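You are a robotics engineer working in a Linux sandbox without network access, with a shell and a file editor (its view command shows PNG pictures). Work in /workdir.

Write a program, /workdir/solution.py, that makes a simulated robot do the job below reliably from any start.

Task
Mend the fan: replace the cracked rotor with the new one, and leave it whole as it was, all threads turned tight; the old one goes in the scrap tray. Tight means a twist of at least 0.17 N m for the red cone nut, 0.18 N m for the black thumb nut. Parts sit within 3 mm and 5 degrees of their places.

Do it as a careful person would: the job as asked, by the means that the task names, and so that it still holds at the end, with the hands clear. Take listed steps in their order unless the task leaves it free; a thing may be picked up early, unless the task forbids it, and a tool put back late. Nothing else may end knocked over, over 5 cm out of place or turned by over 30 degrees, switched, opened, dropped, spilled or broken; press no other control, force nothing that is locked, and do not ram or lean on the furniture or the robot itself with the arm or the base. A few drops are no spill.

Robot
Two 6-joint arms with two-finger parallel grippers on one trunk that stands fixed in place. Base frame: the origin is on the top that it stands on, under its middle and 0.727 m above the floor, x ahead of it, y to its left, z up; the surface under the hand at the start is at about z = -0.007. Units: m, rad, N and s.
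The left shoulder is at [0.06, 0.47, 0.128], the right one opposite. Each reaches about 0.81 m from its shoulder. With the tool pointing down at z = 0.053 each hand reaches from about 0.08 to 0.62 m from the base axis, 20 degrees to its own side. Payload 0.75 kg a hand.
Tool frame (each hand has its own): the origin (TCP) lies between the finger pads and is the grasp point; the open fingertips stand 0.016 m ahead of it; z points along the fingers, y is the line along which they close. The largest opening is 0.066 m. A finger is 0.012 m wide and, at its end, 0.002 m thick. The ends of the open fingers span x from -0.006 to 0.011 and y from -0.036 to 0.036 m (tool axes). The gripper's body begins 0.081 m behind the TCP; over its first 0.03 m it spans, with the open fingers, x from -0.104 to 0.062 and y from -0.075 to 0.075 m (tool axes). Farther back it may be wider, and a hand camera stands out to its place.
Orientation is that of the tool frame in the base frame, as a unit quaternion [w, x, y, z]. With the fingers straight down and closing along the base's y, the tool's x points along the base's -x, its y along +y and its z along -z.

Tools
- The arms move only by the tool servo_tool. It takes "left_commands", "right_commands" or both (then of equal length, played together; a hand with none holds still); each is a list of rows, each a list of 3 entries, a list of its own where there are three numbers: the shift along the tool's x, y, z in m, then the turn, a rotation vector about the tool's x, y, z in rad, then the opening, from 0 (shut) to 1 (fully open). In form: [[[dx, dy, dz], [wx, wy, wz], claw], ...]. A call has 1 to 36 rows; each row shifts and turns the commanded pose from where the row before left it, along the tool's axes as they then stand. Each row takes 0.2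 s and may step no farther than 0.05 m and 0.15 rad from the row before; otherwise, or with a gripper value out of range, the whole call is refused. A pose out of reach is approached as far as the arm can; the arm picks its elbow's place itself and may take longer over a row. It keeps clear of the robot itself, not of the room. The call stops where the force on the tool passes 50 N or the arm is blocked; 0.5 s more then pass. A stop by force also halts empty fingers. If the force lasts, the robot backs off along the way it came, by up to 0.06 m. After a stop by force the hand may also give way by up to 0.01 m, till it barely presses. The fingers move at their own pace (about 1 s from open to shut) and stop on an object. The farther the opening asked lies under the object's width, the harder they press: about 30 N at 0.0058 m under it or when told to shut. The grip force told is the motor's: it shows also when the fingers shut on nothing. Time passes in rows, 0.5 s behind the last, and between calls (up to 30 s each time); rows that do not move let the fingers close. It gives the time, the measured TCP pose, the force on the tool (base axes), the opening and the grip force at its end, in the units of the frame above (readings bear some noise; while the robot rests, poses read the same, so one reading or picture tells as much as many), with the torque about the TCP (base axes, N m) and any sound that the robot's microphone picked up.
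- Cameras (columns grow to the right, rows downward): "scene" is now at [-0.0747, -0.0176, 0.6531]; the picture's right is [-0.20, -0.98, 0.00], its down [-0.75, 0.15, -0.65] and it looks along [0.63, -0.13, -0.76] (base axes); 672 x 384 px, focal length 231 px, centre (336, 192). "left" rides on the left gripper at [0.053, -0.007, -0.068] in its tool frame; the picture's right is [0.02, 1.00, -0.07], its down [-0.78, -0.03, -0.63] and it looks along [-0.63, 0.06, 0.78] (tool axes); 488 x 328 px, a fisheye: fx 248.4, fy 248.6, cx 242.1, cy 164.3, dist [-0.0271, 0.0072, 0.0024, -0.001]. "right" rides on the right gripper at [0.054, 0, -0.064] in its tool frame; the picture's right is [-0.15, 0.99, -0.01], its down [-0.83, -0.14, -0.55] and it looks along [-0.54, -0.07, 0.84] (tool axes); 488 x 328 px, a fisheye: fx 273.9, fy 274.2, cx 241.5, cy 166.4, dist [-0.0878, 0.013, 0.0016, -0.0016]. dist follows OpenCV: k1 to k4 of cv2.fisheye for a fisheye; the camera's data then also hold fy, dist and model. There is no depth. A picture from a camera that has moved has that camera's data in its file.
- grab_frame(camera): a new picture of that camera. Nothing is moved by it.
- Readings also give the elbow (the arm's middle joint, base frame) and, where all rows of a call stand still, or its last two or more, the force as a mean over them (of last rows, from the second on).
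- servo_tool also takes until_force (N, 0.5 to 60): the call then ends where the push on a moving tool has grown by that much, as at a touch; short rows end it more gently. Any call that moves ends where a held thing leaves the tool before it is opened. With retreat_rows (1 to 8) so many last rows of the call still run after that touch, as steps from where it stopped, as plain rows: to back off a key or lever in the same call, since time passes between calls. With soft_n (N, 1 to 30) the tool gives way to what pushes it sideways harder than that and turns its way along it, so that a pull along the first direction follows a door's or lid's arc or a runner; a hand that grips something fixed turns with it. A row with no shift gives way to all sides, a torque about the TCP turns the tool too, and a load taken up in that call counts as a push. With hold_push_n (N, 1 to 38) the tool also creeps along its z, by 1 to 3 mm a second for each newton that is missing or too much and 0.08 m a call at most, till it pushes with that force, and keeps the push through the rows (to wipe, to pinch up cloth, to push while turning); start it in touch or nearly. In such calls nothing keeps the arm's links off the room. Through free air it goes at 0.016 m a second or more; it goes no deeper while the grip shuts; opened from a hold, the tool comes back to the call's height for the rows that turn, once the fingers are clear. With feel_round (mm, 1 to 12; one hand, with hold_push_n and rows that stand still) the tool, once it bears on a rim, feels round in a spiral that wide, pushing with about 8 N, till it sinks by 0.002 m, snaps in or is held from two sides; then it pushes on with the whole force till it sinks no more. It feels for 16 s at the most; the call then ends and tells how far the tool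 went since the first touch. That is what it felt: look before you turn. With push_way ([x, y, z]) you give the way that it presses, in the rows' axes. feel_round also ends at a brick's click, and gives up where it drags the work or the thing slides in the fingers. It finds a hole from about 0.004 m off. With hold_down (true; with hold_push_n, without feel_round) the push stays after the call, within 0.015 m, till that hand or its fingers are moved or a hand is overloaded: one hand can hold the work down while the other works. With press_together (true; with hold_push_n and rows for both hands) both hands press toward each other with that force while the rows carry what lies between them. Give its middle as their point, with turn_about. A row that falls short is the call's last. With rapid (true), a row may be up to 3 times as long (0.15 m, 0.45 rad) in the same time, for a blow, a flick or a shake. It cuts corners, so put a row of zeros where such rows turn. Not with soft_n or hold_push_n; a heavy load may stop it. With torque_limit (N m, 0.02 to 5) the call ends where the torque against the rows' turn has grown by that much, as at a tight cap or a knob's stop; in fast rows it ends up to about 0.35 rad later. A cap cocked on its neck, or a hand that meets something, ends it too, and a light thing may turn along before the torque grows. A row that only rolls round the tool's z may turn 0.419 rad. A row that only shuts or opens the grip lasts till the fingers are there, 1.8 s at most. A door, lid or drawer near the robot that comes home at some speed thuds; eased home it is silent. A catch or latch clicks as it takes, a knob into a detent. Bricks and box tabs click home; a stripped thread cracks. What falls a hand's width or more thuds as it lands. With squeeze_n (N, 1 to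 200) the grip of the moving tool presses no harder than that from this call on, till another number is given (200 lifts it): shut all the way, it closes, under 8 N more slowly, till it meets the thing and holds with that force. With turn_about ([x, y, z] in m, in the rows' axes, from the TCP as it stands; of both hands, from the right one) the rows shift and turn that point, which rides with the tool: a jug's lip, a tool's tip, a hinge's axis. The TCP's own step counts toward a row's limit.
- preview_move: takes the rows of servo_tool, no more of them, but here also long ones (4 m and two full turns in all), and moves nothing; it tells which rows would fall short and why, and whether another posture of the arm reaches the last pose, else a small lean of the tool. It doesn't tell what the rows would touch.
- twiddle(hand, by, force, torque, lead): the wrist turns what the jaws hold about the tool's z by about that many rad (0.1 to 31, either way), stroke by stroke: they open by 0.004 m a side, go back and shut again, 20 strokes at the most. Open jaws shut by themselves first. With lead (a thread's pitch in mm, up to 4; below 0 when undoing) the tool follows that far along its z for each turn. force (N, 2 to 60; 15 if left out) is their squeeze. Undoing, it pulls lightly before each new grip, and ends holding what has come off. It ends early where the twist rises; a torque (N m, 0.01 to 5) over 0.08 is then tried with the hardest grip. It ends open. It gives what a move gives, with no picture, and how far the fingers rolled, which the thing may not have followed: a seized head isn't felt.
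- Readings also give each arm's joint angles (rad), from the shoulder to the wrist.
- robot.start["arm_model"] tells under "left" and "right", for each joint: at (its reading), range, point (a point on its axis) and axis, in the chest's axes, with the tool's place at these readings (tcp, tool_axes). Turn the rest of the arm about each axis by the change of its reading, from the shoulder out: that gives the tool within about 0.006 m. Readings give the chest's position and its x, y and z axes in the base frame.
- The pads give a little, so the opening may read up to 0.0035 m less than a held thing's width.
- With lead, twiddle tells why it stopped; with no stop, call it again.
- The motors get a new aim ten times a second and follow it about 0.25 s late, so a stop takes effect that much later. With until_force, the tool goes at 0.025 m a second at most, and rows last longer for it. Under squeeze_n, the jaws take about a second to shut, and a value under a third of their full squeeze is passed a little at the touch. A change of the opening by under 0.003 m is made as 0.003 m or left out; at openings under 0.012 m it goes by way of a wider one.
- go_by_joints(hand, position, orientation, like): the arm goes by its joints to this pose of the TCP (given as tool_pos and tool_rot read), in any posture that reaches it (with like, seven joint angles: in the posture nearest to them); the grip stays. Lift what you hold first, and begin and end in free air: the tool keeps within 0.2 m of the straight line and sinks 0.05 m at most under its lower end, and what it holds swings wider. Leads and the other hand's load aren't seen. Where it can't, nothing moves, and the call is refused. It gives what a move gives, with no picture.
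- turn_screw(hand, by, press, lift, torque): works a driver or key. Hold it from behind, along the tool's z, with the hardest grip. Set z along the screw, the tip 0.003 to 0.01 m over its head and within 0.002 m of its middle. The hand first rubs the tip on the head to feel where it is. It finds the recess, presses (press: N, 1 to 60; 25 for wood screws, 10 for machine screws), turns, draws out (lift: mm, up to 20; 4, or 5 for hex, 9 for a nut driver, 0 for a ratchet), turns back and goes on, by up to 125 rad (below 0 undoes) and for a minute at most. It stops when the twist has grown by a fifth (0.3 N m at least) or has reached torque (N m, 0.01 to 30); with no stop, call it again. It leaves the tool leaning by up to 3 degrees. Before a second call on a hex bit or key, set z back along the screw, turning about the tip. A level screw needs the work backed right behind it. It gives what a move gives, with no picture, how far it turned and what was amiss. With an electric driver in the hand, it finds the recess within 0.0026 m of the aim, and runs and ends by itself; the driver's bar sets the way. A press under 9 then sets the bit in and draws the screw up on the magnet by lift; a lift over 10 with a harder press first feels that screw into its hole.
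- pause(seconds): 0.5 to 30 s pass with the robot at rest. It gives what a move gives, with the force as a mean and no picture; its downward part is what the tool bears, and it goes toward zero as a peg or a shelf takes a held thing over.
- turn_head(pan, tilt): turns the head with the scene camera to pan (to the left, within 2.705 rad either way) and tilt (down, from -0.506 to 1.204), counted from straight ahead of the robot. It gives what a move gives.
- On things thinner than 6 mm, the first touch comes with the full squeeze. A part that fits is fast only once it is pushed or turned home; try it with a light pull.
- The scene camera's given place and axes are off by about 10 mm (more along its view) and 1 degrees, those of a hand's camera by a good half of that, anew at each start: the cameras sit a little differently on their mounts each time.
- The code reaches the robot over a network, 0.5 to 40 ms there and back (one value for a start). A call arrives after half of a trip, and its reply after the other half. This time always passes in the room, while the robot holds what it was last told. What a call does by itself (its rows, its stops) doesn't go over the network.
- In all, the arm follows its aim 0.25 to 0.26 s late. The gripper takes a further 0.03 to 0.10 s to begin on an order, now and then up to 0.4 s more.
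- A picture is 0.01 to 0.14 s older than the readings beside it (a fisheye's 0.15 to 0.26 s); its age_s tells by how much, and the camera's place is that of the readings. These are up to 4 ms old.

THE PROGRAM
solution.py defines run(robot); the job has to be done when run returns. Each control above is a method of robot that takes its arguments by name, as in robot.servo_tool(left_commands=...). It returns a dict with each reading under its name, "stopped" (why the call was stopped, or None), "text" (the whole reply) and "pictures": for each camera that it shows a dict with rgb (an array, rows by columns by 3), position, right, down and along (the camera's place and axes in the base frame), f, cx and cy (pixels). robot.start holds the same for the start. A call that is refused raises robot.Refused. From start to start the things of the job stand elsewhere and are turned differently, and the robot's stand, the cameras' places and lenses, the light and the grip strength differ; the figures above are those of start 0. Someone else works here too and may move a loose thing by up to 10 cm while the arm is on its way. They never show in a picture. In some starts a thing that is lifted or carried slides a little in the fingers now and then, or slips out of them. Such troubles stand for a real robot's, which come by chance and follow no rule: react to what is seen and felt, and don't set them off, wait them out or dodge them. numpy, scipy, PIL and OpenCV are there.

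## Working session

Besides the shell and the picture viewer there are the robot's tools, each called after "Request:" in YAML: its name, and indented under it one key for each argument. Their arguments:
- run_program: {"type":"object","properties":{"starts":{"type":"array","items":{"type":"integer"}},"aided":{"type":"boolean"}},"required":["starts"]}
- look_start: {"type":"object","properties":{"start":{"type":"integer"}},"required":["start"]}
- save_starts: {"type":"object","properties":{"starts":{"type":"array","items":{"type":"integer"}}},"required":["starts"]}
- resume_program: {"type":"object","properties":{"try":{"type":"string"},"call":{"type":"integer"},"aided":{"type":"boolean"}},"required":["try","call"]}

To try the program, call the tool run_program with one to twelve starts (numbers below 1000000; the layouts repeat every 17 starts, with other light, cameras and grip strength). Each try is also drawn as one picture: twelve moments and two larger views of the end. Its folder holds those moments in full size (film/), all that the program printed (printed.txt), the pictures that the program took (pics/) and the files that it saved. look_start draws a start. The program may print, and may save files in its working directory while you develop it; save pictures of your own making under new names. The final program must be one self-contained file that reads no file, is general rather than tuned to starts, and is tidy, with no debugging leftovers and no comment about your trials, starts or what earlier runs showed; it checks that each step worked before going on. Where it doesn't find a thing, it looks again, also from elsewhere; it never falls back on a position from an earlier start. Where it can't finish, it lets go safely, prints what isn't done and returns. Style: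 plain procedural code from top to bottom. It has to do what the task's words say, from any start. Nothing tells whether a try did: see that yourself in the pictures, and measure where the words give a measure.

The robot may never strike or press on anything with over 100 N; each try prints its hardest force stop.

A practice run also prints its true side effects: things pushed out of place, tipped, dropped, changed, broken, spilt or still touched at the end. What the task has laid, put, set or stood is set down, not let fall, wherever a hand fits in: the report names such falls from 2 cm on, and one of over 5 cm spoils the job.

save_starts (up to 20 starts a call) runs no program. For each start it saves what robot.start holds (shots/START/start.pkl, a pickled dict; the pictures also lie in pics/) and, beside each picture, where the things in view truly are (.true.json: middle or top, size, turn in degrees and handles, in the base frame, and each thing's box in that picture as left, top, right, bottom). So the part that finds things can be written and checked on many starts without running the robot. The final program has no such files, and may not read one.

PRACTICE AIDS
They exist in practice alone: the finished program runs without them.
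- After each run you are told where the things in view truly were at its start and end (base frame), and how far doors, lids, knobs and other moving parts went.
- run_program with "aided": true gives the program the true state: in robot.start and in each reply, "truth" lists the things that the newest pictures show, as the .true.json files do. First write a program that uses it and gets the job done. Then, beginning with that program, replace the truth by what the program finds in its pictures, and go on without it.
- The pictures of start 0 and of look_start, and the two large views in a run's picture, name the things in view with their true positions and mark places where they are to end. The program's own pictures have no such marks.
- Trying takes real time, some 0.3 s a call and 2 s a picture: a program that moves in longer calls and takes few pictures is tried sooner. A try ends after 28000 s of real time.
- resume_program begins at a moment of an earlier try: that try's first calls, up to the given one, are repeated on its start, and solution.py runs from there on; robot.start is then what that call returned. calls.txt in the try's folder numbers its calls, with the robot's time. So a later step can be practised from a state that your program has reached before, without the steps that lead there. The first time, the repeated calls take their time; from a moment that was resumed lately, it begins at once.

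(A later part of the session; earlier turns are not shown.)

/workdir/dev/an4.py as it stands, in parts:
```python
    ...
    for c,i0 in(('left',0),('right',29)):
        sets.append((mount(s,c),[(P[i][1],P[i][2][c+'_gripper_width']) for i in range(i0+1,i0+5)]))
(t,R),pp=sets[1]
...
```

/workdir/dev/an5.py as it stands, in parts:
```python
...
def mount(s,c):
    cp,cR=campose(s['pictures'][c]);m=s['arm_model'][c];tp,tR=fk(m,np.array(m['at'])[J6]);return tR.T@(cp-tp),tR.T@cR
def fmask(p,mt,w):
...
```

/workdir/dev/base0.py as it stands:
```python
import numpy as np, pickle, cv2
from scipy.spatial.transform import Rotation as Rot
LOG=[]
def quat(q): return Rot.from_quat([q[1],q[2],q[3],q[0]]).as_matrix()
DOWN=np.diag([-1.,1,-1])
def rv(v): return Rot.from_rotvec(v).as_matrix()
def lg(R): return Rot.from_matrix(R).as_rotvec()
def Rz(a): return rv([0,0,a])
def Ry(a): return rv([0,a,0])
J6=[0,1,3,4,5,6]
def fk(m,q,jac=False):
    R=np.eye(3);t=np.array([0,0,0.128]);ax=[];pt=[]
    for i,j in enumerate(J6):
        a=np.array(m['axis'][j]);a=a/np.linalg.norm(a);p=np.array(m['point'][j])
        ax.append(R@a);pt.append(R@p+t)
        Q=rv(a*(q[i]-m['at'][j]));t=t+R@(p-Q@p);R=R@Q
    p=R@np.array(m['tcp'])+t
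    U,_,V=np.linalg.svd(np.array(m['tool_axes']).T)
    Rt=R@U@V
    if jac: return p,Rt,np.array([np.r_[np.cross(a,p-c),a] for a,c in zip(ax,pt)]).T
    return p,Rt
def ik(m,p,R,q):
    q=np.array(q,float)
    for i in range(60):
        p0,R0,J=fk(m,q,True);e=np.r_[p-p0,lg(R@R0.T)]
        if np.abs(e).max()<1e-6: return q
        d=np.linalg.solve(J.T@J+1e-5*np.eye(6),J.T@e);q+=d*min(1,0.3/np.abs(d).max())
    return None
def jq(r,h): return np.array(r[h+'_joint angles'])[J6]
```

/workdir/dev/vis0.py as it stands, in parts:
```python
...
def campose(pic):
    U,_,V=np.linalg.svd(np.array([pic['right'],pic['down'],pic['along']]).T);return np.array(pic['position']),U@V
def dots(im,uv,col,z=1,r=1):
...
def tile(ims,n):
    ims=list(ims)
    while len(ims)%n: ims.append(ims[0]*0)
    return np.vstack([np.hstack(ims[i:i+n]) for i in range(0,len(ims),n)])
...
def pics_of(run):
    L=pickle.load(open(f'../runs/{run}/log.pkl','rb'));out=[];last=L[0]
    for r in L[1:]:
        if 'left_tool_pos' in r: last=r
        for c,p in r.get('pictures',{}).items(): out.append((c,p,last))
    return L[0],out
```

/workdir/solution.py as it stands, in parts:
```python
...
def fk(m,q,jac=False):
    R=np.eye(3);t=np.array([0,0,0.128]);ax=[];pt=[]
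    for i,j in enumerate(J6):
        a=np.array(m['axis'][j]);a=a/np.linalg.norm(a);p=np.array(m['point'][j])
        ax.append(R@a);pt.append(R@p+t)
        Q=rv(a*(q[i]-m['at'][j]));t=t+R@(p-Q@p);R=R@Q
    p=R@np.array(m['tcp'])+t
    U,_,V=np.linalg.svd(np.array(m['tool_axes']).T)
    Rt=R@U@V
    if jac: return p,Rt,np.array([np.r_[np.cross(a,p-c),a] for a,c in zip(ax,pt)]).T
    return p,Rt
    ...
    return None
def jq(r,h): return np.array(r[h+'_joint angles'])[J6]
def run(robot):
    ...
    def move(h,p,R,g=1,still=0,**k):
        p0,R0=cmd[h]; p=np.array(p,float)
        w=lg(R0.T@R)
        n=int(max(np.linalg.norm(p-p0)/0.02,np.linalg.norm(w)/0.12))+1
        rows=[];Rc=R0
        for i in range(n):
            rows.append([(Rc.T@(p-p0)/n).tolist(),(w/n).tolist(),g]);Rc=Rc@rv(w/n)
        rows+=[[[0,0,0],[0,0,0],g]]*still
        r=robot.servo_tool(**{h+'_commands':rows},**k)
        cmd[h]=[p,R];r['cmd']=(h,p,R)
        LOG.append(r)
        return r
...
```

View /workdir/pics/a.png

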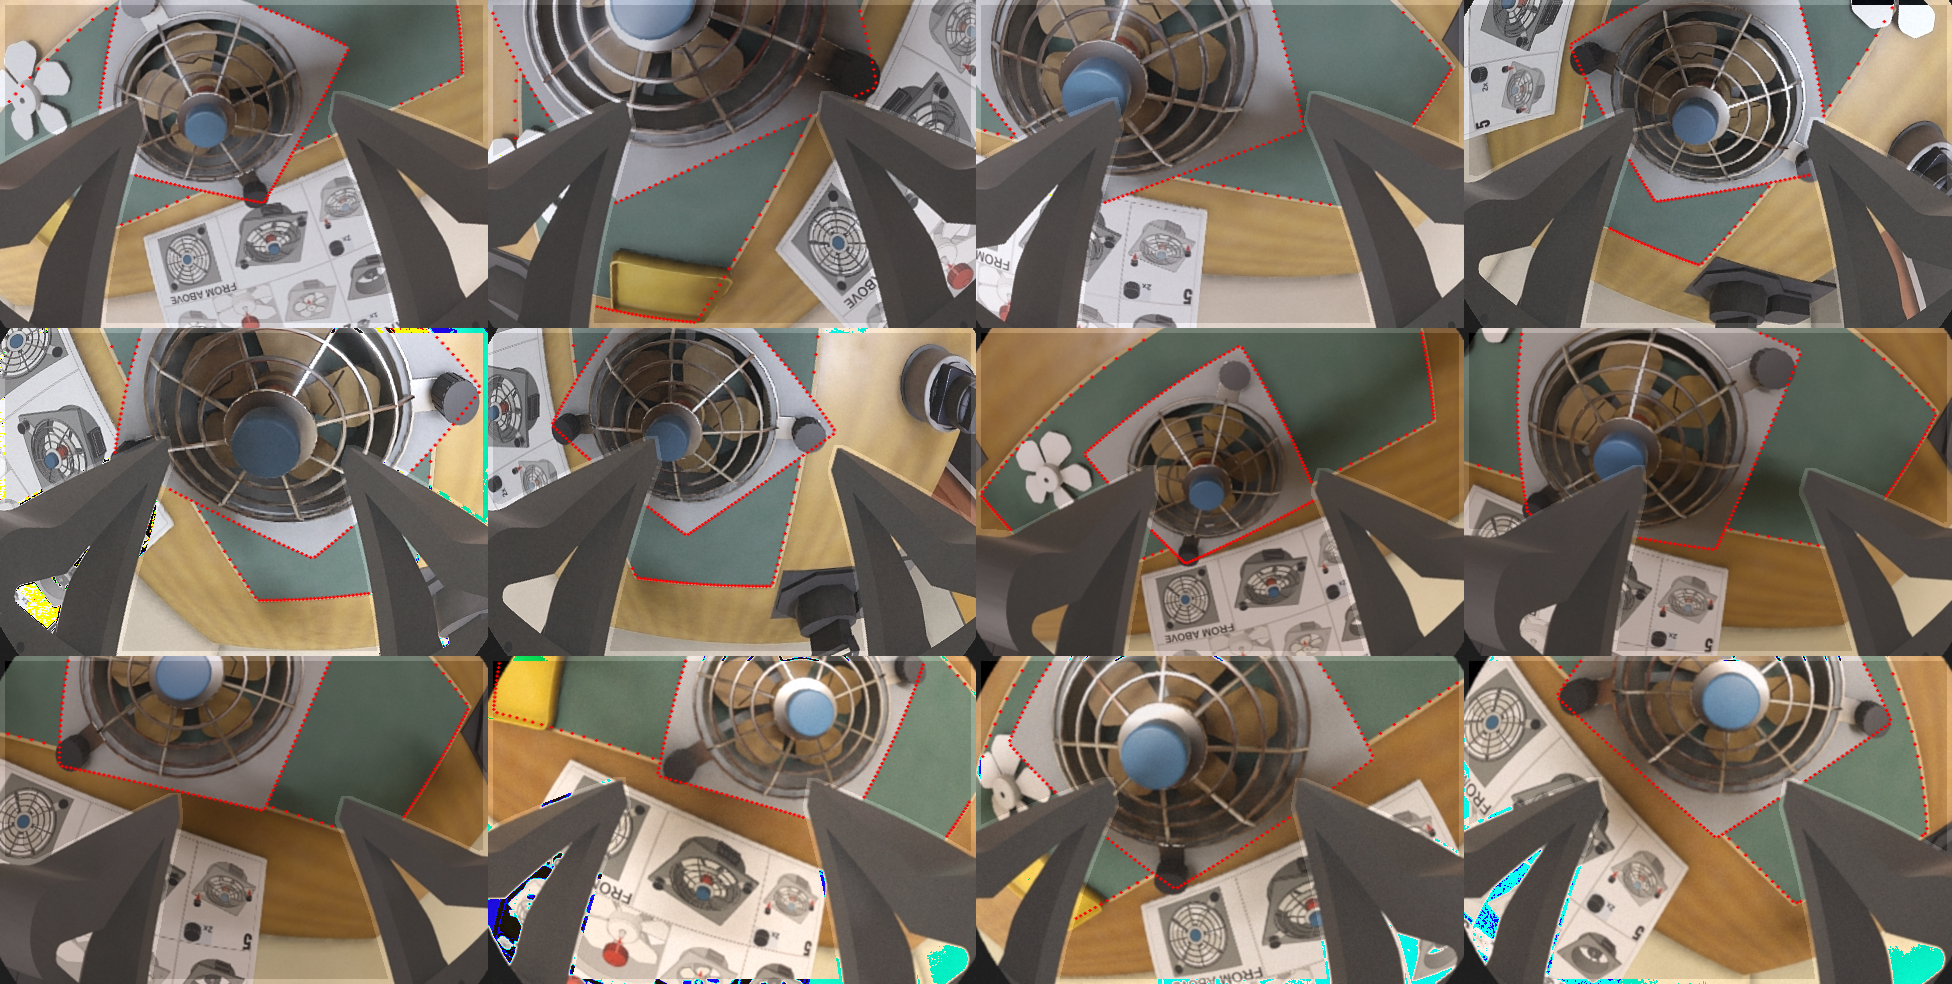

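```bash
cd /workdir/dev; cat > an6.py <<'E'
from vis0 import *
np.set_printoptions(precision=2,suppress=True,linewidth=200)
ALL=pickle.load(open('views.pkl','rb'))
for V in ALL:
  for c in('left','right'):
    vs=[v for v in V if v['c']==c and np.mean(np.abs(v['res'])<.5)>.85 and np.abs(v['x'][:3]).max()<7]
    m=vs[0]['m'];mt=vs[0]['mt']
    def err(z,v):
        q=v['q'];tp,tR,J=fk(m,q,True);lev=J[2]
        dq=np.radians(z[:6]);dq[[1,2,4]]+=np.radians(z[18:21])*-(lev[[1,2,4]])/0.5
        tp,tR=fk(m,q+dq);Rb=rv(np.radians(z[15:18]));o=np.array([.31,.02,.07])
        cp=Rb@(tp+tR@(mt[0]+z[6:9]/1e3)-o)+o+z[12:15]/1e3;cR=Rb@tR@rv(np.radians(z[9:12]))@mt[1]
        return np.r_[(v['true'][0]-cp)*1e3,np.degrees(lg(v['true'][1]@cR.T))]
    for name,sg in(('joint',np.r_[[3]*6,[1]*3,[.2]*3,[.5]*3,.001,.001,.3,[.001]*3]),('+sag',np.r_[[3]*6,[1]*3,[.2]*3,[.5]*3,.001,.001,.3,[2]*3]),('+base',np.r_[[3]*6,[5]*3,[3]*3,[10]*3,[2]*3,[2]*3])):
        Ws=[np.linalg.cholesky(np.linalg.inv(np.linalg.inv(v['H'])+np.diag([.1**2]*3+[.03**2]*3))).T for v in vs]
        o=least_squares(lambda z:np.hstack([W@err(z,v) for W,v in zip(Ws,vs)]+[z/sg]),np.zeros(21),loss='soft_l1')
        E=np.array([err(o.x,v) for v in vs]);print(c,name,len(vs),round(o.cost),np.median(np.abs(E),0)*1.5,'\n    ',o.x)
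E
time python3 an6.py
```

```text
left joint 22 61 [0.56 0.33 0.27 0.07 0.1  0.09] 
     [ 0.91 -0.11  0.12 -4.44  0.82  0.01 -1.32  0.1   0.29  0.07  0.05 -0.    0.5  -5.19 -0.28 -0.    0.   -0.42 -0.    0.    0.  ]
left +sag 22 60 [0.52 0.33 0.27 0.07 0.11 0.09] 
     [ 0.93  0.08 -0.13 -4.44  0.84  0.02 -1.31  0.08  0.34  0.07  0.05 -0.    0.5  -4.85 -0.16 -0.    0.   -0.42 -0.14  0.29 -0.02]
left +base 22 41 [0.33 0.28 0.19 0.07 0.05 0.08] 
     [ 1.13 -0.66  0.1  -4.57  0.89  0.02 -1.26  0.05 -0.04  0.06  0.03 -0.02  1.46 -4.35 -6.35  0.44  0.43 -0.24 -0.11  0.05  0.06]
right joint 24 60 [0.31 0.25 0.21 0.04 0.06 0.03] 
     [ 2.12  0.51 -0.21 -5.37 -0.82  4.86 -0.91  0.37  0.81  0.03 -0.11  0.    0.17  2.08  0.69 -0.   -0.   -0.47 -0.   -0.   -0.  ]
right +sag 24 55 [0.32 0.27 0.15 0.03 0.06 0.03] 
     [ 2.13  0.55  0.32 -5.38 -0.87  4.85 -0.91  0.36  0.47  0.02 -0.12  0.    0.17  1.99  0.61 -0.   -0.   -0.48 -0.02 -0.84  0.18]
right +base 24 33 [0.22 0.23 0.16 0.02 0.05 0.04] 
     [ 1.82  0.08 -0.04 -5.11 -0.87  3.06 -0.79  1.97  0.67  0.   -0.13  1.84 -1.41  2.26 -2.78 -0.51 -0.11 -0.18  0.07 -0.29 -0.04]
left joint 24 40 [0.29 0.21 0.18 0.02 0.05 0.04] 
     [ 0.42  0.08 -0.09 -0.88 -0.1   0.31 -1.18  0.11  0.45  0.05 -0.14  0.   -0.19  0.31 -0.    0.   -0.    0.08  0.   -0.   -0.  ]
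left +sag 24 39 [0.31 0.22 0.2  0.02 0.05 0.04] 
     [ 0.42 -0.03  0.08 -0.87 -0.11  0.3  -1.18  0.11  0.44  0.05 -0.14  0.   -0.14  0.2  -0.09  0.   -0.    0.09  0.07 -0.2  -0.08]
left +base 24 38 [0.3  0.22 0.15 0.02 0.05 0.04] 
     [ 0.34  0.1   0.04 -0.82 -0.11  0.2  -1.22  0.02  0.4   0.05 -0.13 -0.1  -0.5  -0.04  1.2  -0.1  -0.11  0.01  0.1  -0.18 -0.09]
right joint 24 48 [0.37 0.25 0.15 0.04 0.06 0.04] 
     [ 0.63 -0.18  0.22 -0.22 -1.9   4.85 -0.78  0.43  0.03 -0.04 -0.14 -0.01 -0.48 -2.8   0.24  0.    0.   -0.62  0.   -0.   -0.  ]
right +sag 24 46 [0.33 0.23 0.16 0.04 0.06 0.04] 
     [ 0.61 -0.45  0.81 -0.21 -1.96  4.82 -0.75  0.43 -0.17 -0.04 -0.15 -0.01 -0.48 -2.46  0.05  0.    0.   -0.63  0.18 -0.76  0.26]
right +base 24 35 [0.32 0.25 0.12 0.04 0.07 0.04] 
     [ 0.44 -0.09  0.51 -0.35 -2.04  3.03 -1.24  1.9   0.28 -0.02 -0.14  1.8  -2.85 -1.87  2.12  0.14  0.1  -0.43  0.03 -0.36  0.16]
real	0m46.247s
user	0m46.039s
sys	0m0.083s
```

```bash
cd /workdir/dev; cat > p1_core.py <<'E'
"""Replace the cracked rotor of the fan.

The arms' readings are some degrees off, so both arms are first calibrated against the fan's
plate and the board's outline. All places are then kept in that calibrated frame, whose z is
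the axis of the fan.
"""
import cv2
import numpy as np
from scipy import ndimage

HANDS = ("left", "right")
SIDE = {"left": 1, "right": -1}
JOINTS = [0, 1, 3, 4, 5, 6]
UP = np.array([0.0, 0.0, 1.0])
DOWN = np.diag([-1.0, 1.0, -1.0])
MAX_WIDTH = 0.066
TIP = 0.016

# Outline of one finger as its hand's camera sees it, from the pad's face (tool axes).
FINGER = np.array([[-31, 8, -66], [-18.1, 4.6, -30], [-1.6, 0, 15.8], [8.2, 0, 15.8],
                   [8.2, 2, 15.8], [17.05, 21.1, -28], [18.5, 24, -35], [25, 26, -42],
                   [35, 30, -50], [29, 60, -66], [-31, 60, -66]]) / 1000

# The fan's measures at size 1; its size is measured at each start.
PLATE_HALF, PLATE_HEIGHT = 0.095, 0.069
STUD_OUT, STUD_TOP, EAR = 0.075 * 2 ** 0.5, 0.016, 0.004
KNOB_TOP = 0.040

# Layout of the calibration vector. An arm has 6 joint offsets, 3 sags, the shift and turn of
# its foot and those of its camera. The fan has x, y, z, yaw and size; the board has x, y, yaw
# and two half sides; the scene camera has a shift and a turn.
ARM = {"left": slice(0, 21), "right": slice(21, 42)}
FAN, BOARD, HEAD = slice(42, 47), slice(47, 52), slice(52, 58)
ARM_SPREAD = [0.02, 0.01, 0.01, 0.06, 0.04, 0.06] + [0.01] * 3 + [0.003] * 3 + [0.004] * 3 \
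    + [0.0004] * 3 + [0.002] * 3
SPREAD = np.array(ARM_SPREAD * 2 + [0.03, 0.03, 0.01, 0.1, 0.06] + [0.03, 0.03, 0.1, 0.03, 0.03]
                  + [0.012] * 3 + [0.02] * 3)

robot = None
state = {}


class Trouble(Exception):
    """A step could not be done."""


# ---------------------------------------------------------------- geometry

def rot(vector):
    return cv2.Rodrigues(np.asarray(vector, float))[0]


def rot_vector(matrix):
    skew = (matrix - matrix.T)[[2, 0, 1], [1, 2, 0]] / 2
    if np.trace(matrix) > 2.9999:
        return skew
    return cv2.Rodrigues(matrix)[0].ravel()


def spin(angle):
    return rot(UP * angle)


def heading(angle):
    return np.array([np.cos(angle), np.sin(angle), 0.0])


def bearing(vector):
    return np.arctan2(vector[1], vector[0])


def wrap(angle, period=2 * np.pi):
    return (angle + period / 2) % period - period / 2


def length(vector):
    return np.linalg.norm(vector, axis=-1)


def attitude(yaw, lean=0.0):
    """Fingers down, the camera looking toward yaw, the fingertips leaning that way."""
    return spin(yaw) @ rot([0, -lean, 0]) @ DOWN


def squared_up(axes):
    u, _, v = np.linalg.svd(np.array(axes, float).T)
    return u @ v


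# ---------------------------------------------------------------- the arms' kinematics

def read_pose(hand, q):
    """The tool's pose as the robot would read it at these joint angles, and its Jacobian."""
    model = state["model"][hand]
    turn, shift, axes, points = np.eye(3), state["chest"], [], []
    for angle, j in zip(q, JOINTS):
        axis = np.array(model["axis"][j])
        axis, point = axis / length(axis), np.array(model["point"][j])
        axes.append(turn @ axis)
        points.append(turn @ point + shift)
        step = rot(axis * (angle - model["at"][j]))
        shift = shift + turn @ (point - step @ point)
        turn = turn @ step
    place = turn @ model["tcp"] + shift
    jacobian = np.hstack([np.cross(axes, place - np.array(points)), axes]).T
    return place, turn @ squared_up(model["tool_axes"]), jacobian


def shoulder(hand):
    return state["chest"] + state["model"][hand]["point"][1]


def true_pose(hand, q, cal=None):
    """Where the tool really is at these joint readings."""
    arm = (state["cal"] if cal is None else cal)[ARM[hand]]
    real = q + arm[:6]
    real[[1, 2, 4]] -= arm[6:9] * read_pose(hand, q)[2][2, [1, 2, 4]]
    place, turn, jacobian = read_pose(hand, real)
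    foot, tilt = shoulder(hand), rot(arm[12:15])
    return tilt @ (place - foot) + foot + arm[9:12], tilt @ turn, jacobian


def joints(hand):
    return np.array(state["reading"][hand + "_joint angles"])[JOINTS]


def tool(hand):
    """The tool's real pose now."""
    q = joints(hand)
    place, turn, _ = true_pose(hand, q)
    return place + state["reading"][hand + "_tool_pos"] - read_pose(hand, q)[0], turn


def solve_joints(hand, place, turn, pose=true_pose, q=None):
    """Joint readings that give this pose, or None."""
    if q is None:
        out = bearing(place - shoulder(hand))
        roll = wrap(bearing(-turn[:, 0]) - out)
        q = np.array([-SIDE[hand] * out, 0.3, 1.2, 0.0, 1.6, SIDE[hand] * roll])
    for _ in range(30):
        at, axes, jacobian = pose(hand, q)
        miss = np.r_[place - at, rot_vector(turn @ axes.T)]
        if np.abs(miss).max() < 2e-5:
            return q
        step = np.linalg.solve(jacobian.T @ jacobian + 1e-6 * np.eye(6), jacobian.T @ miss)
        q = q + step * min(1.0, 0.3 / np.abs(step).max())
    return None


def reaches(hand, place, turn, elbow=0.55):
    """Whether the arm takes this pose with its elbow still bent and its joints off their stops."""
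    q = solve_joints(hand, place, turn)
    limits = np.array(state["model"][hand]["range"])[JOINTS]
    return q is not None and q[2] > elbow and np.all((q > limits[:, 0] + 0.06) & (q < limits[:, 1] - 0.06))


def within_reach(hand, place, turn):
    """The place, drawn toward the shoulder as far as the arm needs it."""
    inward = -heading(bearing(place - shoulder(hand)))
    for back in np.arange(0.0, 0.4, 0.01):
        if reaches(hand, place + inward * back, turn):
            return place + inward * back
    raise Trouble("a pose is out of the %s arm's reach" % hand)


def outward(hand, place):
    return bearing(place - shoulder(hand))


# ---------------------------------------------------------------- moving

def servo(hand, rows, **options):
    """Play rows of (shift, turn) at the hand's present opening."""
    rows = [[[float(v) for v in shift], [float(v) for v in turn], state["claw"][hand]]
            for shift, turn in rows]
    for first in range(0, len(rows), 36):
        state["reading"] = robot.servo_tool(**{hand + "_commands": rows[first:first + 36]}, **options)
        if state["reading"]["stopped"]:
            break
    return state["reading"]


def still(count):
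    return [(np.zeros(3), np.zeros(3))] * count


def rows_through(hand, poses):
    """Rows that lead from the present reading through these real poses."""
    q = joints(hand)
    at, axes = np.array(state["reading"][hand + "_tool_pos"]), read_pose(hand, q)[1]
    rows = []
    for place, turn in poses:
        q = solve_joints(hand, place, turn, q=q)
        if q is None:
            raise Trouble("a move is out of the %s arm's reach" % hand)
        goal, goal_axes, _ = read_pose(hand, q)
        rows.append((axes.T @ (goal - at), rot_vector(axes.T @ goal_axes)))
        at, axes = goal, goal_axes
    return rows


def move(hand, place, turn, step=0.025, rest=0, **options):
    """Go straight to a pose; the wrist rolls the way round that its joint allows."""
    at, axes = tool(hand)
    yaws = [outward(hand, p) + wrap(bearing(-r[:, 0]) - outward(hand, p)) for p, r in ((at, axes), (place, turn))]
    swing = yaws[1] - yaws[0]
    tilt = rot_vector(axes.T @ spin(-swing) @ turn)
    count = int(max(length(place - at) / step, (abs(swing) + length(tilt)) / 0.135)) + 1
    poses = [(at + (place - at) * t, spin(swing * t) @ axes @ rot(tilt * t))
             for t in np.arange(1, count + 1) / count]
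    return servo(hand, rows_through(hand, poses) + still(rest), **options)


def settle(hand, place, turn, within=0.0006, tries=8):
    """Work off the lag of the soft joints till the tool stands at the pose."""
    for _ in range(tries):
        at, axes = tool(hand)
        if length(place - at) < within and length(rot_vector(turn @ axes.T)) < 10 * within:
            return True
        move(hand, place, turn, step=0.01, rest=1)
    return length(place - tool(hand)[0]) < 2 * within


def width(hand):
    return state["reading"][hand + "_gripper_width"]


def set_jaws(hand, opening, **options):
    state["claw"][hand] = float(np.clip(opening / MAX_WIDTH, 0.0, 1.0))
    servo(hand, still(1), **options)
    return width(hand)


# ---------------------------------------------------------------- cameras

def project(view, points):
    """Pixels of points given in the camera's axes."""
    off = np.hypot(points[..., 0], points[..., 1]) + 1e-12
    if "dist" in view:
        angle = np.arctan2(off, points[..., 2])
        gain = angle * np.polyval(np.r_[view["dist"][::-1], 1.0], angle ** 2) / off
    else:
        gain = 1 / np.maximum(points[..., 2], 1e-3)
    return np.stack([view["cx"] + view["f"] * gain * points[..., 0],
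                     view["cy"] + view.get("fy", view["f"]) * gain * points[..., 1]], -1)


def sample(image, pixels):
    pixels = pixels.astype(np.float32)
    return cv2.remap(image, pixels[..., 0], pixels[..., 1], cv2.INTER_LINEAR)


def given_pose(picture):
    return np.array(picture["position"]), squared_up([picture[k] for k in ("right", "down", "along")])


def shifted(pose, change):
    return pose[0] + change[:3], rot(change[3:]) @ pose[1]


def camera(view, cal=None):
    """The real place and axes of the camera that took a view."""
    cal, name = state["cal"] if cal is None else cal, view["name"]
    if name == "scene":
        return shifted(given_pose(view), cal[HEAD])
    place, turn, _ = true_pose(name, view["joints"], cal)
    seat, axes = shifted(state["mount"][name], cal[ARM[name]][15:])
    return place + turn @ seat, turn @ axes


def pixels_of(view, points):
    place, axes = camera(view)
    return project(view, (points - place) @ axes)


def take_view(name, mask_fingers=True):
    """A new picture, with the pixels that neither the lens's rim nor the fingers cover."""
    view = dict(robot.grab_frame(camera=name)["pictures"][name], name=name)
    view["image"] = view["rgb"].astype(np.float32)
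    clear = np.zeros(view["rgb"].shape[:2], np.uint8)
    clear[1:-1, 1:-1] = 1
    if name != "scene":
        place, axes = given_pose(view)
        seat, seat_axes = state["given_mount"][name]
        turn = axes @ seat_axes.T
        q = solve_joints(name, place - turn @ seat, turn, read_pose, joints(name))
        view["joints"], view["width"] = joints(name) if q is None else q, width(name)
        rows, columns = np.indices(clear.shape)
        clear[np.hypot(columns - view["cx"], rows - view["cy"]) > 0.54 * clear.shape[1]] = 0
        seat, seat_axes = state["mount"][name]
        finger = np.vstack([np.linspace(a, b, 8) for a, b in zip(FINGER, np.roll(FINGER, -1, 0))])
        for side in (1, -1) if mask_fingers else ():
            points = (finger + [0, view["width"] / 2, 0]) * [1, side, 1]
            cv2.fillPoly(clear, [project(view, (points - seat) @ seat_axes).round().astype(np.int32)], 0)
    view["clear"] = cv2.erode(clear, np.ones((7, 7), np.uint8)).astype(np.float32)
    return view


# ---------------------------------------------------------------- fitting outlines to pictures
# An outline is an array with a row for each point: its place, the way the edge runs there, how
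# the colour rises across the edge to its right (zeros: any change), and whether it is in sight.

ANY = (0.0, 0.0, 0.0)


def edge_points(points, ways, colour=ANY, seen=True):
    count = len(points)
    return np.column_stack([points, np.broadcast_to(ways, (count, 3)),
                            np.broadcast_to(colour, (count, 3)), np.broadcast_to(seen, count)])


def line(a, b, count, colour=ANY, seen=True, inset=0.04):
    a, b = np.asarray(a, float), np.asarray(b, float)
    points = a + (b - a) * np.linspace(inset, 1 - inset, count)[:, None]
    return edge_points(points, (b - a) / length(b - a), colour, seen)


def circle(radius, z, count, colour=ANY):
    angle = np.arange(count) * 2 * np.pi / count
    return edge_points(np.column_stack([radius * np.cos(angle), radius * np.sin(angle), np.full(count, z)]),
                       np.column_stack([-np.sin(angle), np.cos(angle), np.zeros(count)]), colour)


def placed(outline, place, turn):
    return np.column_stack([outline[:, :3] @ turn.T + place, outline[:, 3:6] @ turn.T, outline[:, 6:]])


def seen_from(outline, pose):
    return placed(outline, -pose[0] @ pose[1], pose[1].T)


def trace(view, outline):
    """Pixels of an outline in the camera's axes, their normals, and which of them are in sight."""
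    pixels = project(view, outline[:, :3])
    way = project(view, outline[:, :3] + 1e-4 * outline[:, 3:6]) - pixels
    way /= length(way)[:, None] + 1e-12
    seen = (outline[:, 9] > 0) & (outline[:, 2] > 0.01) & (sample(view["clear"], pixels[None])[0] > 0.99)
    return pixels, way[:, ::-1] * [-1, 1], seen


def seek_edges(view, outline, radius):
    """For each point of the outline, the strongest fitting edge within so many pixels."""
    pixels, normal, seen = trace(view, outline)
    steps = np.arange(-radius - 3, radius + 3.1, 0.25)
    across = pixels[:, None] + normal[:, None] * steps[:, None]
    along = normal[:, None, ::-1] * [1, -1]
    profile = sum(sample(view["image"], across + along * k) for k in (-1.5, -0.5, 0.5, 1.5)) / 4
    slope = ndimage.gaussian_filter1d(profile, 3, axis=1, order=1) * 4
    colour = outline[:, None, 6:9]
    strength = np.where(colour.any(2), (slope * colour).sum(2), length(slope))
    strength *= (np.abs(steps) <= radius) * (sample(view["clear"], across) > 0.5)
    best = (strength * (1 - 0.4 * (steps / radius) ** 2 * (radius > 3))).argmax(1)
    found = seen & (strength.max(1) > 2.0) & (np.abs(steps[best]) < radius)
    return pixels + normal * steps[best, None], normal, found, seen


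def fit_outline(views, outline_of, start, covariance, radii, prior=None):
    """Fit the numbers that outline_of(view, numbers) depends on to the views' edges.

    Returns them, their covariance, and for each view a mark for each point: 1 where it lies on
    an edge, 0 where it doesn't, nan where it is out of sight.
    """
    count = len(start)
    slack = np.tile([0.0002] * 3 + [0.0008] * 3, len(views))
    values = np.r_[start, np.zeros(len(slack))]
    prior = np.r_[start if prior is None else prior, np.zeros(len(slack))]
    known = np.diag(np.r_[np.zeros(count), slack ** -2])
    known[:count, :count] = np.linalg.inv(covariance)

    def outline_at(view, numbers):
        return placed(outline_of(view, numbers[:count]), numbers[-6:-3], rot(numbers[-3:]))

    for radius in radii:
        terms, step = [], np.zeros(len(values))
        for i, view in enumerate(views):
            index = np.r_[0:count, count + 6 * i:count + 6 * i + 6]
            edges, normal, found, seen = seek_edges(view, outline_at(view, values[index]), radius)
            misses = np.array([((project(view, outline_at(view, values[index] + nudge)[:, :3]) - edges)
                                * normal).sum(1) for nudge in 1e-6 * np.eye(count + 7, count + 6)])
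            terms.append((index, misses[-1], (misses[:-1] - misses[-1]).T * 1e6, found, seen))
        for _ in range(6):
            information, pull = known.copy(), known @ (prior - values)
            for index, miss, slope, found, _ in terms:
                weight = found / ((0.3 * radius) ** 2 + 2 * (miss + slope @ step[index]) ** 2)
                information[np.ix_(index, index)] += (slope.T * weight) @ slope
                pull[index] -= (slope.T * weight) @ miss
            step = np.linalg.solve(information, pull)
        values = values + step
    marks = [np.where(seen, found & (np.abs(miss + slope @ step[index]) < 0.9), np.nan)
             for index, miss, slope, found, seen in terms]
    return values[:count], np.linalg.inv(information)[:count, :count], marks


def share(marks, least=8):
    """The share of the points in sight that lie on edges."""
    return np.nansum(marks) / max(np.isfinite(marks).sum(), least)


E
cat > p2_cal.py <<'E'
# ---------------------------------------------------------------- calibration

PLATE_POINTS = 160


def finger_outline(view, change):
    brighter = (0.58, 0.58, 0.58)
    lines = []
    for side in (1, -1):
        corners = (FINGER + [0, view["width"] / 2, 0]) * [1, side, 1]
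        for first, count, inset in ((1, 20, 0.05), (2, 10, 0.2), (4, 20, 0.08)):
            a, b = corners[[first, first + 1]][::-side]
            lines.append(line(a, b, count, brighter, inset=inset))
    return seen_from(np.vstack(lines), shifted(state["given_mount"][view["name"]], change))


def fit_mount(views):
    """How the camera's seat differs from its data, from the fingers' outline."""
    covariance = np.diag(np.array([0.006] * 3 + [0.007] * 3) ** 2)
    rough = [dict(view, image=60 * np.log(np.clip(view["image"], 35, 110))) for view in views]
    best = (0.0, None)
    for start in np.vstack([np.zeros(6), 0.007 * np.eye(6)[:3], -0.007 * np.eye(6)[:3]]):
        change = fit_outline(rough, finger_outline, start, covariance, (30, 20, 12, 6), np.zeros(6))[0]
        change, _, marks = fit_outline(views, finger_outline, change, covariance, (4, 2, 2), np.zeros(6))
        best = max(best, (share(np.hstack(marks)), change), key=lambda fit: fit[0])
        if best[0] > 0.9:
            break
    return best


def calibrate_mount(hand):
    for yaw in (0.0, 0.5, -0.5):
        views = []
        move(hand, rest_place(hand) - 0.05 * UP, attitude(yaw))
        for opening in (0.02, MAX_WIDTH):
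            set_jaws(hand, opening)
            servo(hand, still(2))
            views.append(take_view(hand, mask_fingers=False))
        quality, change = fit_mount(views)
        DBG("mount", hand, quality, change * 1e3)
        if quality > 0.8:
            state["mount"][hand] = shifted(state["given_mount"][hand], change)
            return
    raise Trouble("the %s camera doesn't show its fingers clearly" % hand)


def fan_centre():
    """The middle of the plate's top face."""
    return state["cal"][FAN][:3].copy()


def fan_yaw():
    return state["cal"][FAN][3]


def size():
    return state["cal"][FAN][4]


def board_height():
    return fan_centre()[2] - PLATE_HEIGHT * size()


def stud(number):
    return fan_centre() + heading(fan_yaw() + np.pi / 4 + number * np.pi) * STUD_OUT * size()


def behind_fan(eye, points, fan):
    """Which of these low points the fan's plate or duct hides from the eye."""
    hidden = np.zeros(points.shape[:-1], bool)
    for depth, half, norm in ((0.0, 0.101, np.inf), (0.035, 0.09, 2), (0.065, 0.09, 2)):
        part = (fan[2] - depth * fan[4] - eye[2]) / (points[..., 2] - eye[2])
        crossing = (eye + (points - eye) * part[..., None] - fan[:3]) @ spin(fan[3])
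        hidden |= (np.linalg.norm(crossing[..., :2], norm, -1) < half * fan[4]) & (part > 0) & (part < 1)
    return hidden


def bench_outline(view, cal):
    """The edges of the fan's plate, then those of the board's green face."""
    pose, fan, board = camera(view, cal), cal[FAN], cal[BOARD]
    square = np.array([[1.0, -1, 0], [1, 1, 0], [-1, 1, 0], [-1, -1, 0], [1, -1, 0]])
    plate = square * PLATE_HALF * fan[4] @ spin(fan[3]).T + fan[:3]
    green = square * [board[3], board[4], 0] @ spin(board[2]).T + [*board[:2], fan[2] - PLATE_HEIGHT * fan[4]]
    lines = [line(a, b, PLATE_POINTS // 4, seen=(pose[0] - a) @ (a + b - 2 * fan[:3]) < 0)
             for a, b in zip(plate, plate[1:])]
    rim = np.vstack([line(a, b, count, (1.0, -0.5, 0.0)) for a, b, count in zip(green, green[1:], (70, 30, 70, 30))])
    rim[:, 9] = ~behind_fan(pose[0], rim[:, :3], fan)
    return seen_from(np.vstack(lines + [rim]), pose)


def blue_blob(view, near, within):
    """The middle of the guard's blue knob in a view, or None."""
    image = cv2.GaussianBlur(view["image"], (0, 0), 1.0) + 10
    blueness = np.minimum(np.log(image[..., 2] / image[..., 0]), 3 * np.log(image[..., 2] / image[..., 1]))
    rows, columns = np.indices(blueness.shape)
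    blueness *= (np.hypot(columns - near[0], rows - near[1]) < within) * view["clear"]
    smooth = cv2.GaussianBlur(blueness, (0, 0), 2.0)
    peak = np.unravel_index(smooth.argmax(), smooth.shape)
    labels = ndimage.label(blueness > 0.65 * smooth[peak])[0]
    if smooth[peak] < 0.2 or not labels[peak]:
        return None
    return np.array(ndimage.center_of_mass(labels == labels[peak])[::-1])


def knob_pixel(view, cal):
    place, axes = camera(view, cal)
    return project(view, (cal[FAN][:3] + UP * (KNOB_TOP - 0.006) * cal[FAN][4] - place) @ axes)


def fit_knob(views, cal, covariance):
    """A first calibration that brings the knob to where the views show it."""
    sights = [(view, blue_blob(view, knob_pixel(view, cal), 90)) for view in views]
    sights = [(view, blob) for view, blob in sights if blob is not None]
    known, start = np.linalg.inv(covariance), cal
    for scale in (30, 15, 8, 4, 3) if sights else ():
        misses = np.array([np.hstack([knob_pixel(view, cal + nudge) - blob for view, blob in sights])
                           for nudge in 1e-6 * np.eye(len(cal) + 1, len(cal))])
        miss, slope = misses[-1], (misses[:-1] - misses[-1]).T * 1e6
        weight = 1 / (4 + 4 * (miss / scale) ** 2)
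        cal = cal + np.linalg.solve(known + (slope.T * weight) @ slope,
                                    known @ (start - cal) - (slope.T * weight) @ miss)
    return cal


def calibrate_arm(hand):
    """Look at the fan from several sides and fit the arm's errors to what is seen."""
    views = []
    for looks in (((0.0, 0.15, 0.0), (0.9, 0.10, 0.0), (0.3, 0.09, 0.25), (-0.9, 0.14, 0.0), (-1.6, 0.10, 0.0)),
                  ((-0.4, 0.16, 0.1), (0.5, 0.15, 0.0), (1.4, 0.12, 0.0))):
        for swing, height, lean in looks:
            over = within_reach(hand, fan_centre() + UP * height, attitude(outward(hand, fan_centre())))
            swing *= SIDE[hand] * np.interp(length((over - fan_centre())[:2]), (0.03, 0.12), (1.0, 0.35))
            yaw = outward(hand, fan_centre()) + swing
            turn = attitude(yaw, lean)
            place = fan_centre() + UP * height - heading(yaw) * (0.015 + lean * height)
            move(hand, within_reach(hand, place, turn), turn, rest=3)
            views.append(take_view(hand))
        cal = fit_knob(views, state["cal"], state["covariance"])
        cal, covariance, marks = fit_outline(views, bench_outline, cal, state["covariance"],
                                             (16, 12, 8, 5, 3, 2, 2), state["cal"])
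        DBG("arm", hand, [(round(share(m[:PLATE_POINTS]), 2), round(share(m[PLATE_POINTS:]), 2)) for m in marks], np.degrees(cal[ARM[hand]][:6]), cal[FAN], np.sqrt(np.diag(covariance))[FAN])
        if share(np.hstack([mark[:PLATE_POINTS] for mark in marks])) > 0.65:
            state["cal"], state["covariance"] = cal, covariance
            return
    raise Trouble("the %s camera doesn't find the fan's outline" % hand)


def rest_place(hand):
    return np.array([0.27, 0.36 * SIDE[hand], 0.24])


def park(hand):
    move(hand, rest_place(hand), attitude(-0.5 * SIDE[hand]), step=0.04)


def begin(the_robot):
    global robot
    robot = the_robot
    start = robot.start
    state.clear()
    state.update(reading=start, model=start["arm_model"], chest=np.array(start["chest position"]),
                 cal=np.zeros(len(SPREAD)), covariance=np.diag(SPREAD ** 2),
                 claw={hand: 1.0 for hand in HANDS}, given_mount={})
    for hand in HANDS:
        place, turn, _ = read_pose(hand, np.array(start["arm_model"][hand]["at"])[JOINTS])
        eye, axes = given_pose(start["pictures"][hand])
        state["given_mount"][hand] = turn.T @ (eye - place), turn.T @ axes
    state["mount"] = dict(state["given_mount"])


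E
cat > dbg.py <<'E'
# ---- development only
import pickle, os, time, traceback
np.set_printoptions(precision=4, suppress=True, linewidth=220, legacy='1.25')
LOG = []; CK = {}; VIEWS = []
def DBG(*a): print('[%d %.0fs]' % (len(LOG) + BASE[0], state["reading"].get("time_s", 0)), *[round(float(x), 4) if isinstance(x, (float, np.floating)) else x for x in a])
BASE = [0]
class Spy:
    def __init__(s, r): s._r = r; s.start = r.start; s.Refused = r.Refused
    def __getattr__(s, n):
        f = getattr(s._r, n)
        def g(**k):
            r = f(**k); LOG.append((n, k, {a: b for a, b in r.items() if a != 'pictures'}))
            if r.get('truth') and n == 'grab_frame': state['truth'] = r['truth']
            return r
        return g
def extra(r):
    skip = ('time_s', 'left_', 'right_', 'chest', 'head pan', 'left joints', 'right joints')
    return ' | '.join(l for l in r['text'].split('\n') if not l.startswith(skip))
def CHECK(name):
    servo('left', still(1))
    CK[len(LOG) + BASE[0]] = pickle.dumps(state); DBG('CHECK', name)
_take = take_view
def take_view(name, *a, **k):
    v = _take(name, *a, **k)
    v['n'] = len(LOG) + BASE[0]
    VIEWS.append((dict({a: b for a, b in v.items() if a not in ('image', 'clear')}, clear=v['clear'].astype(np.uint8), truth=LOG[-1][2].get('truth')), pickle.dumps({a: b for a, b in state.items() if a != 'reading'}), {a: b for a, b in state['reading'].items() if a != 'pictures'}))
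    return v
def TRUTH(name, near=None):
    c = [t for t in state.get('truth') or robot.start['truth'] if t['name'] == name and 'centre' in t]
    if near is not None: c.sort(key=lambda t: length(np.array(t['centre']) - near))
    return c[0] if c else None
def TT(name, near=None):
    t = TRUTH(name, near); return t and (t['centre'], t['yaw'], t['tilt'])
def RESUME(r, run, call):
    global robot
    robot = r; state.update(pickle.loads(pickle.load(open('/workdir/runs/%s/ck.pkl' % run, 'rb'))[call])); state['reading'] = r.start; BASE[0] = call
def wrench(hand):
    r = state['reading']; return np.array(r[hand + '_wrist_force']), round(float(tool(hand)[1][:, 2] @ r[hand + '_ft_torque']), 3)
_run = run
def run(r):
    t0 = time.time()
    try: _run(Spy(r))
    except Exception: print(traceback.format_exc())
    print('real', round(time.time() - t0), 'cpu', round(time.process_time()))
    pickle.dump(LOG, open('log.pkl', 'wb')); pickle.dump(CK, open('ck.pkl', 'wb')); pickle.dump(VIEWS, open('views.pkl', 'wb'))
E
cat > x1.py <<'E'
def run(r):
    begin(r)
    f=TRUTH('exhaust fan frame');b=TRUTH('fan repair board')
    state['cal'][FAN]=[f['centre'][0]+.01,f['centre'][1]-.01,0.073,np.radians(f['yaw']+1),1]
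    state['cal'][BOARD]=[b['centre'][0]+.01,b['centre'][1]-.01,np.radians(b['yaw']+90),b['size'][1]/2-.006,b['size'][0]/2-.006]
    for h in HANDS: calibrate_mount(h)
    for h in HANDS:
        calibrate_arm(h);park(h)
    DBG(f,stud(0),stud(1))
    CHECK('cal')
    h='left';n=min((0,1),key=lambda i:length(stud(i)-shoulder(h)))
    p=stud(n)+UP*(EAR*size()+0.003+TIP);R=attitude(outward(h,p))
    move(h,p+UP*0.05,R)
    for dz in(0.03,0.02,0.01,0):
        for i in range(6 if dz in(0.02,0) else 1):
            move(h,p+UP*dz,R,step=0.01,rest=1);DBG(dz,(tool(h)[0]-p-UP*dz)*1e3,np.degrees(rot_vector(tool(h)[1]@R.T)),wrench(h))
    take_view(h);DBG(TT('black thumb nut',p))
    CHECK('at nut')
    DBG(set_jaws(h,0),(tool(h)[0]-p)*1e3,wrench(h),state['reading'][h+'_grip_force']);take_view(h)
    for i in range(8):
        r=state['reading']=robot.twiddle(hand=h,by=-5,lead=-1.5,force=20)
        take_view(h);DBG(extra(r),(tool(h)[0]-p)*1e3,wrench(h),width(h),TT('black thumb nut',p),TT('exhaust fan frame'))
        if width(h)<0.027*size(): break
    move(h,tool(h)[0]+UP*0.03,tool(h)[1],rest=2);take_view(h);DBG(TT('black thumb nut',p))
    CHECK('nut off')
E
cat p1_core.py p2_cal.py x1.py dbg.py > ../solution.py
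```

```text
(no output)
```

Request:
run_program:
  starts: [0]
  aided: true

```text
start 0: the program ran to its end; ended at 204 s after 63 calls; force stops 0; side effects: the hand isn't clear of vent nut0; vent nut0 was turned back after it was tightened; picture: runs/005_start0/film.png
truly, at the start (base frame, m): exhaust fan frame middle [0.306, 0.158, 0.043], turned -99.0 degrees; new rotor middle [0.219, -0.091, 0.013], turned -8.0 degrees; wire guard middle [0.306, 0.158, 0.087], turned -99.0 degrees; red cone nut middle [0.306, 0.158, 0.066], turned -99.0 degrees; black thumb nut middle [0.246, 0.24, 0.079], turned -99.0 degrees; black thumb nut middle [0.366, 0.076, 0.079], turned -99.0 degrees; cracked rotor middle [0.306, 0.155, 0.044], turned -99.0 degrees; scrap tray top [0.377, -0.228, 0.006], turned 101.0 degrees; fan repair board middle [0.325, 0.07, -0.002], turned -89.0 degrees; scrap tray middle [0.377, -0.228, 0.012], turned -79.0 degrees; exhaust fan leaflet middle [0.596, 0.085, 0.119], turned -88.0 degrees
truly, at the end (base frame, m): exhaust fan frame middle [0.283, 0.328, 0.043], turned 31.0 degrees; new rotor middle [0.219, -0.091, 0.013], turned -8.0 degrees; wire guard middle [0.282, 0.328, 0.087], turned 31.0 degrees; red cone nut middle [0.283, 0.328, 0.066], turned 31.0 degrees; black thumb nut middle [0.259, 0.229, 0.079], turned 53.0 degrees; black thumb nut middle [0.307, 0.426, 0.079], turned 31.0 degrees; cracked rotor middle [0.286, 0.329, 0.044], turned 30.0 degrees; scrap tray top [0.377, -0.228, 0.006], turned 101.0 degrees; fan repair board middle [0.325, 0.07, -0.002], turned -89.0 degrees; scrap tray middle [0.377, -0.228, 0.012], turned -79.0 degrees; exhaust fan leaflet middle [0.596, 0.085, 0.119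], turned -88.0 degrees; small teal t-shirt middle [0.169, -0.692, 0.028], its own corners (two of the hem, then the upper outer ends) [[0.095, -0.688, -0.005], [0.16, -0.684, -0.005], [0.223, -0.78, -0.006], [0.112, -0.607, -0.006]], the middle of its top edge [0.259, -0.711, -0.005], 21% lying open
01  0.1562  0.0708 -1.7223  0.952 ] [0.0064 0.0053 0.0032 0.0193 0.0036]
[35 48s] arm right [(0.86, 0.98), (0.88, 0.98), (0.84, 1.0), (0.93, 1.0), (0.83, 0.99)] [ 0.8434  0.2319  0.1414 -2.1674 -0.6951 -1.2339] [ 0.3041  0.1578  0.0701 -1.7151  0.9528] [0.0027 0.0026 0.0026 0.0054 0.0029]
[36 52s] {'name': 'exhaust fan frame', 'centre': [0.306, 0.158, 0.043], 'size': [0.182, 0.182, 0.081], 'yaw': -99.0, 'tilt': 0, 'foot_top_z': [0.002, 0.083]} [0.3646 0.0768 0.0701] [0.2437 0.2388 0.0701]
[37 53s] CHECK cal
[39 56s] 0.03 [-0.3069 -1.0739  0.4048] [ 0.2164  0.0627 -0.0619] (array([-0.2,  0.2,  1.7]), -0.05)
[40 58s] 0.02 [-0.4671 -0.7063  1.1459] [-0.1031 -0.1797 -0.0746] (array([ 0.7, -0.7,  1.6]), -0.1)
[41 58s] 0.02 [-0.6557 -0.8251 -1.1487] [-0.1682 -0.0963 -0.3176] (array([ 0.5, -0.7,  2.7]), -0.06)
[42 60s] 0.02 [-2.098   0.7258 -1.9612] [ 0.2751  0.453  -0.478 ] (array([-1. ,  1.9,  0.6]), 0.05)
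[43 60s] 0.02 [-1.1257  2.339  -2.2734] [ 0.5287  0.3174 -0.0209] (array([-1.5,  0.8, -0.2]), 0.06)
[44 61s] 0.02 [-0.7048  1.1424 -1.9966] [0.2387 0.2226 0.14  ] (array([-1.7,  0.1, -2.4]), 0.06)
[45 62s] 0.02 [ 0.7213 -0.421   0.679 ] [0.0136 0.0449 0.1428] (array([-1.4,  1.3, -2.2]), 0.04)
[46 64s] 0.01 [ 2.823  -3.38    6.4276] [-1.0261 -0.7665  0.1391] (array([ 0.7, -0.1,  2.3]), -0.06)
[47 65s] 0 [ 0.5045 -0.4865 -1.0651] [ 0.025  -0.0617  0.0683] (array([ 0.9, -0.2,  1.3]), -0.02)
[48 66s] 0 [-0.0005  0.6083 -1.4597] [ 0.0701 -0.0262  0.068 ] (array([ 1.9, -0.5,  0.4]), -0.0)
[49 66s] 0 [-0.4179  1.0964 -1.5347] [0.2508 0.115  0.0681] (array([ 1.6, -2.1,  0.5]), 0.02)
[50 68s] 0 [-1.348   2.1753 -1.3909] [0.567  0.3623 0.0683] (array([ 0. ,  1.8, -0.2]), -0.051)
[51 68s] 0 [-0.0182  0.6848 -1.4271] [0.1881 0.195  0.0072] (array([-1.1,  0.3, -0.9]), -0.04)
[52 69s] 0 [-0.5262  0.881  -0.8138] [0.2785 0.2657 0.0074] (array([ 0.2,  0.9, -2.7]), -0.03)
[53 69s] ([0.246, 0.24, 0.079], -99.0, 0)
[54 70s] CHECK at nut
[55 72s] 0.0229 [-0.8251  0.6796 -0.6084] (array([-1. ,  2.4,  0.5]), -0.001) 30.3
[58 137s] fingers rolled: -2.653 | strokes: 4 [ 4.1132 -0.9631 -4.1262] (array([-0.9,  0. , -0.4]), -0.05) 0.0657 ([0.258, 0.23, 0.079], 53.0, 0) ([0.283, 0.328, 0.043], 31.0, 0)
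[60 202s] fingers rolled: 0.0 | strokes: 0 | stopped: the grip shut on nothing [2.2239 1.141  4.818 ] (array([-0.8,  0.3,  0.5]), 0.039) 0.0 ([0.259, 0.229, 0.079], 53.0, 0) ([0.283, 0.328, 0.043], 31.0, 0)
[62 204s] ([0.259, 0.229, 0.079], 53.0, 0)
[63 204s] CHECK nut off
real 280 cpu 6
```

```bash
cd /workdir; cat $(ls -d runs/* | tail -1)/printed.txt
```

```text
[7 7s] mount left 0.97 [ 1.814   2.533   1.129   3.7126  4.6573 -1.6483]
[14 15s] mount right 0.9949 [-0.1614  0.8005  7.6258  3.5567  8.9361  2.1648]
[24 29s] arm left [(0.91, 0.85), (0.89, 0.87), (0.84, 0.74), (0.94, 0.66), (0.87, 0.85)] [-0.2955 -0.1533 -0.1055  1.059   2.1984 -3.2543] [ 0.3001  0.1562  0.0708 -1.7223  0.952 ] [0.0064 0.0053 0.0032 0.0193 0.0036]
[35 48s] arm right [(0.86, 0.98), (0.88, 0.98), (0.84, 1.0), (0.93, 1.0), (0.83, 0.99)] [ 0.8434  0.2319  0.1414 -2.1674 -0.6951 -1.2339] [ 0.3041  0.1578  0.0701 -1.7151  0.9528] [0.0027 0.0026 0.0026 0.0054 0.0029]
[36 52s] {'name': 'exhaust fan frame', 'centre': [0.306, 0.158, 0.043], 'size': [0.182, 0.182, 0.081], 'yaw': -99.0, 'tilt': 0, 'foot_top_z': [0.002, 0.083]} [0.3646 0.0768 0.0701] [0.2437 0.2388 0.0701]
[37 53s] CHECK cal
[39 56s] 0.03 [-0.3069 -1.0739  0.4048] [ 0.2164  0.0627 -0.0619] (array([-0.2,  0.2,  1.7]), -0.05)
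[40 58s] 0.02 [-0.4671 -0.7063  1.1459] [-0.1031 -0.1797 -0.0746] (array([ 0.7, -0.7,  1.6]), -0.1)
[41 58s] 0.02 [-0.6557 -0.8251 -1.1487] [-0.1682 -0.0963 -0.3176] (array([ 0.5, -0.7,  2.7]), -0.06)
[42 60s] 0.02 [-2.098   0.7258 -1.9612] [ 0.2751  0.453  -0.478 ] (array([-1. ,  1.9,  0.6]), 0.05)
[43 60s] 0.02 [-1.1257  2.339  -2.2734] [ 0.5287  0.3174 -0.0209] (array([-1.5,  0.8, -0.2]), 0.06)
[44 61s] 0.02 [-0.7048  1.1424 -1.9966] [0.2387 0.2226 0.14  ] (array([-1.7,  0.1, -2.4]), 0.06)
[45 62s] 0.02 [ 0.7213 -0.421   0.679 ] [0.0136 0.0449 0.1428] (array([-1.4,  1.3, -2.2]), 0.04)
[46 64s] 0.01 [ 2.823  -3.38    6.4276] [-1.0261 -0.7665  0.1391] (array([ 0.7, -0.1,  2.3]), -0.06)
[47 65s] 0 [ 0.5045 -0.4865 -1.0651] [ 0.025  -0.0617  0.0683] (array([ 0.9, -0.2,  1.3]), -0.02)
[48 66s] 0 [-0.0005  0.6083 -1.4597] [ 0.0701 -0.0262  0.068 ] (array([ 1.9, -0.5,  0.4]), -0.0)
[49 66s] 0 [-0.4179  1.0964 -1.5347] [0.2508 0.115  0.0681] (array([ 1.6, -2.1,  0.5]), 0.02)
[50 68s] 0 [-1.348   2.1753 -1.3909] [0.567  0.3623 0.0683] (array([ 0. ,  1.8, -0.2]), -0.051)
[51 68s] 0 [-0.0182  0.6848 -1.4271] [0.1881 0.195  0.0072] (array([-1.1,  0.3, -0.9]), -0.04)
[52 69s] 0 [-0.5262  0.881  -0.8138] [0.2785 0.2657 0.0074] (array([ 0.2,  0.9, -2.7]), -0.03)
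[53 69s] ([0.246, 0.24, 0.079], -99.0, 0)
[54 70s] CHECK at nut
[55 72s] 0.0229 [-0.8251  0.6796 -0.6084] (array([-1. ,  2.4,  0.5]), -0.001) 30.3
[58 137s] fingers rolled: -2.653 | strokes: 4 [ 4.1132 -0.9631 -4.1262] (array([-0.9,  0. , -0.4]), -0.05) 0.0657 ([0.258, 0.23, 0.079], 53.0, 0) ([0.283, 0.328, 0.043], 31.0, 0)
[60 202s] fingers rolled: 0.0 | strokes: 0 | stopped: the grip shut on nothing [2.2239 1.141  4.818 ] (array([-0.8,  0.3,  0.5]), 0.039) 0.0 ([0.259, 0.229, 0.079], 53.0, 0) ([0.283, 0.328, 0.043], 31.0, 0)
[62 204s] ([0.259, 0.229, 0.079], 53.0, 0)
[63 204s] CHECK nut off
real 280 cpu 6
```

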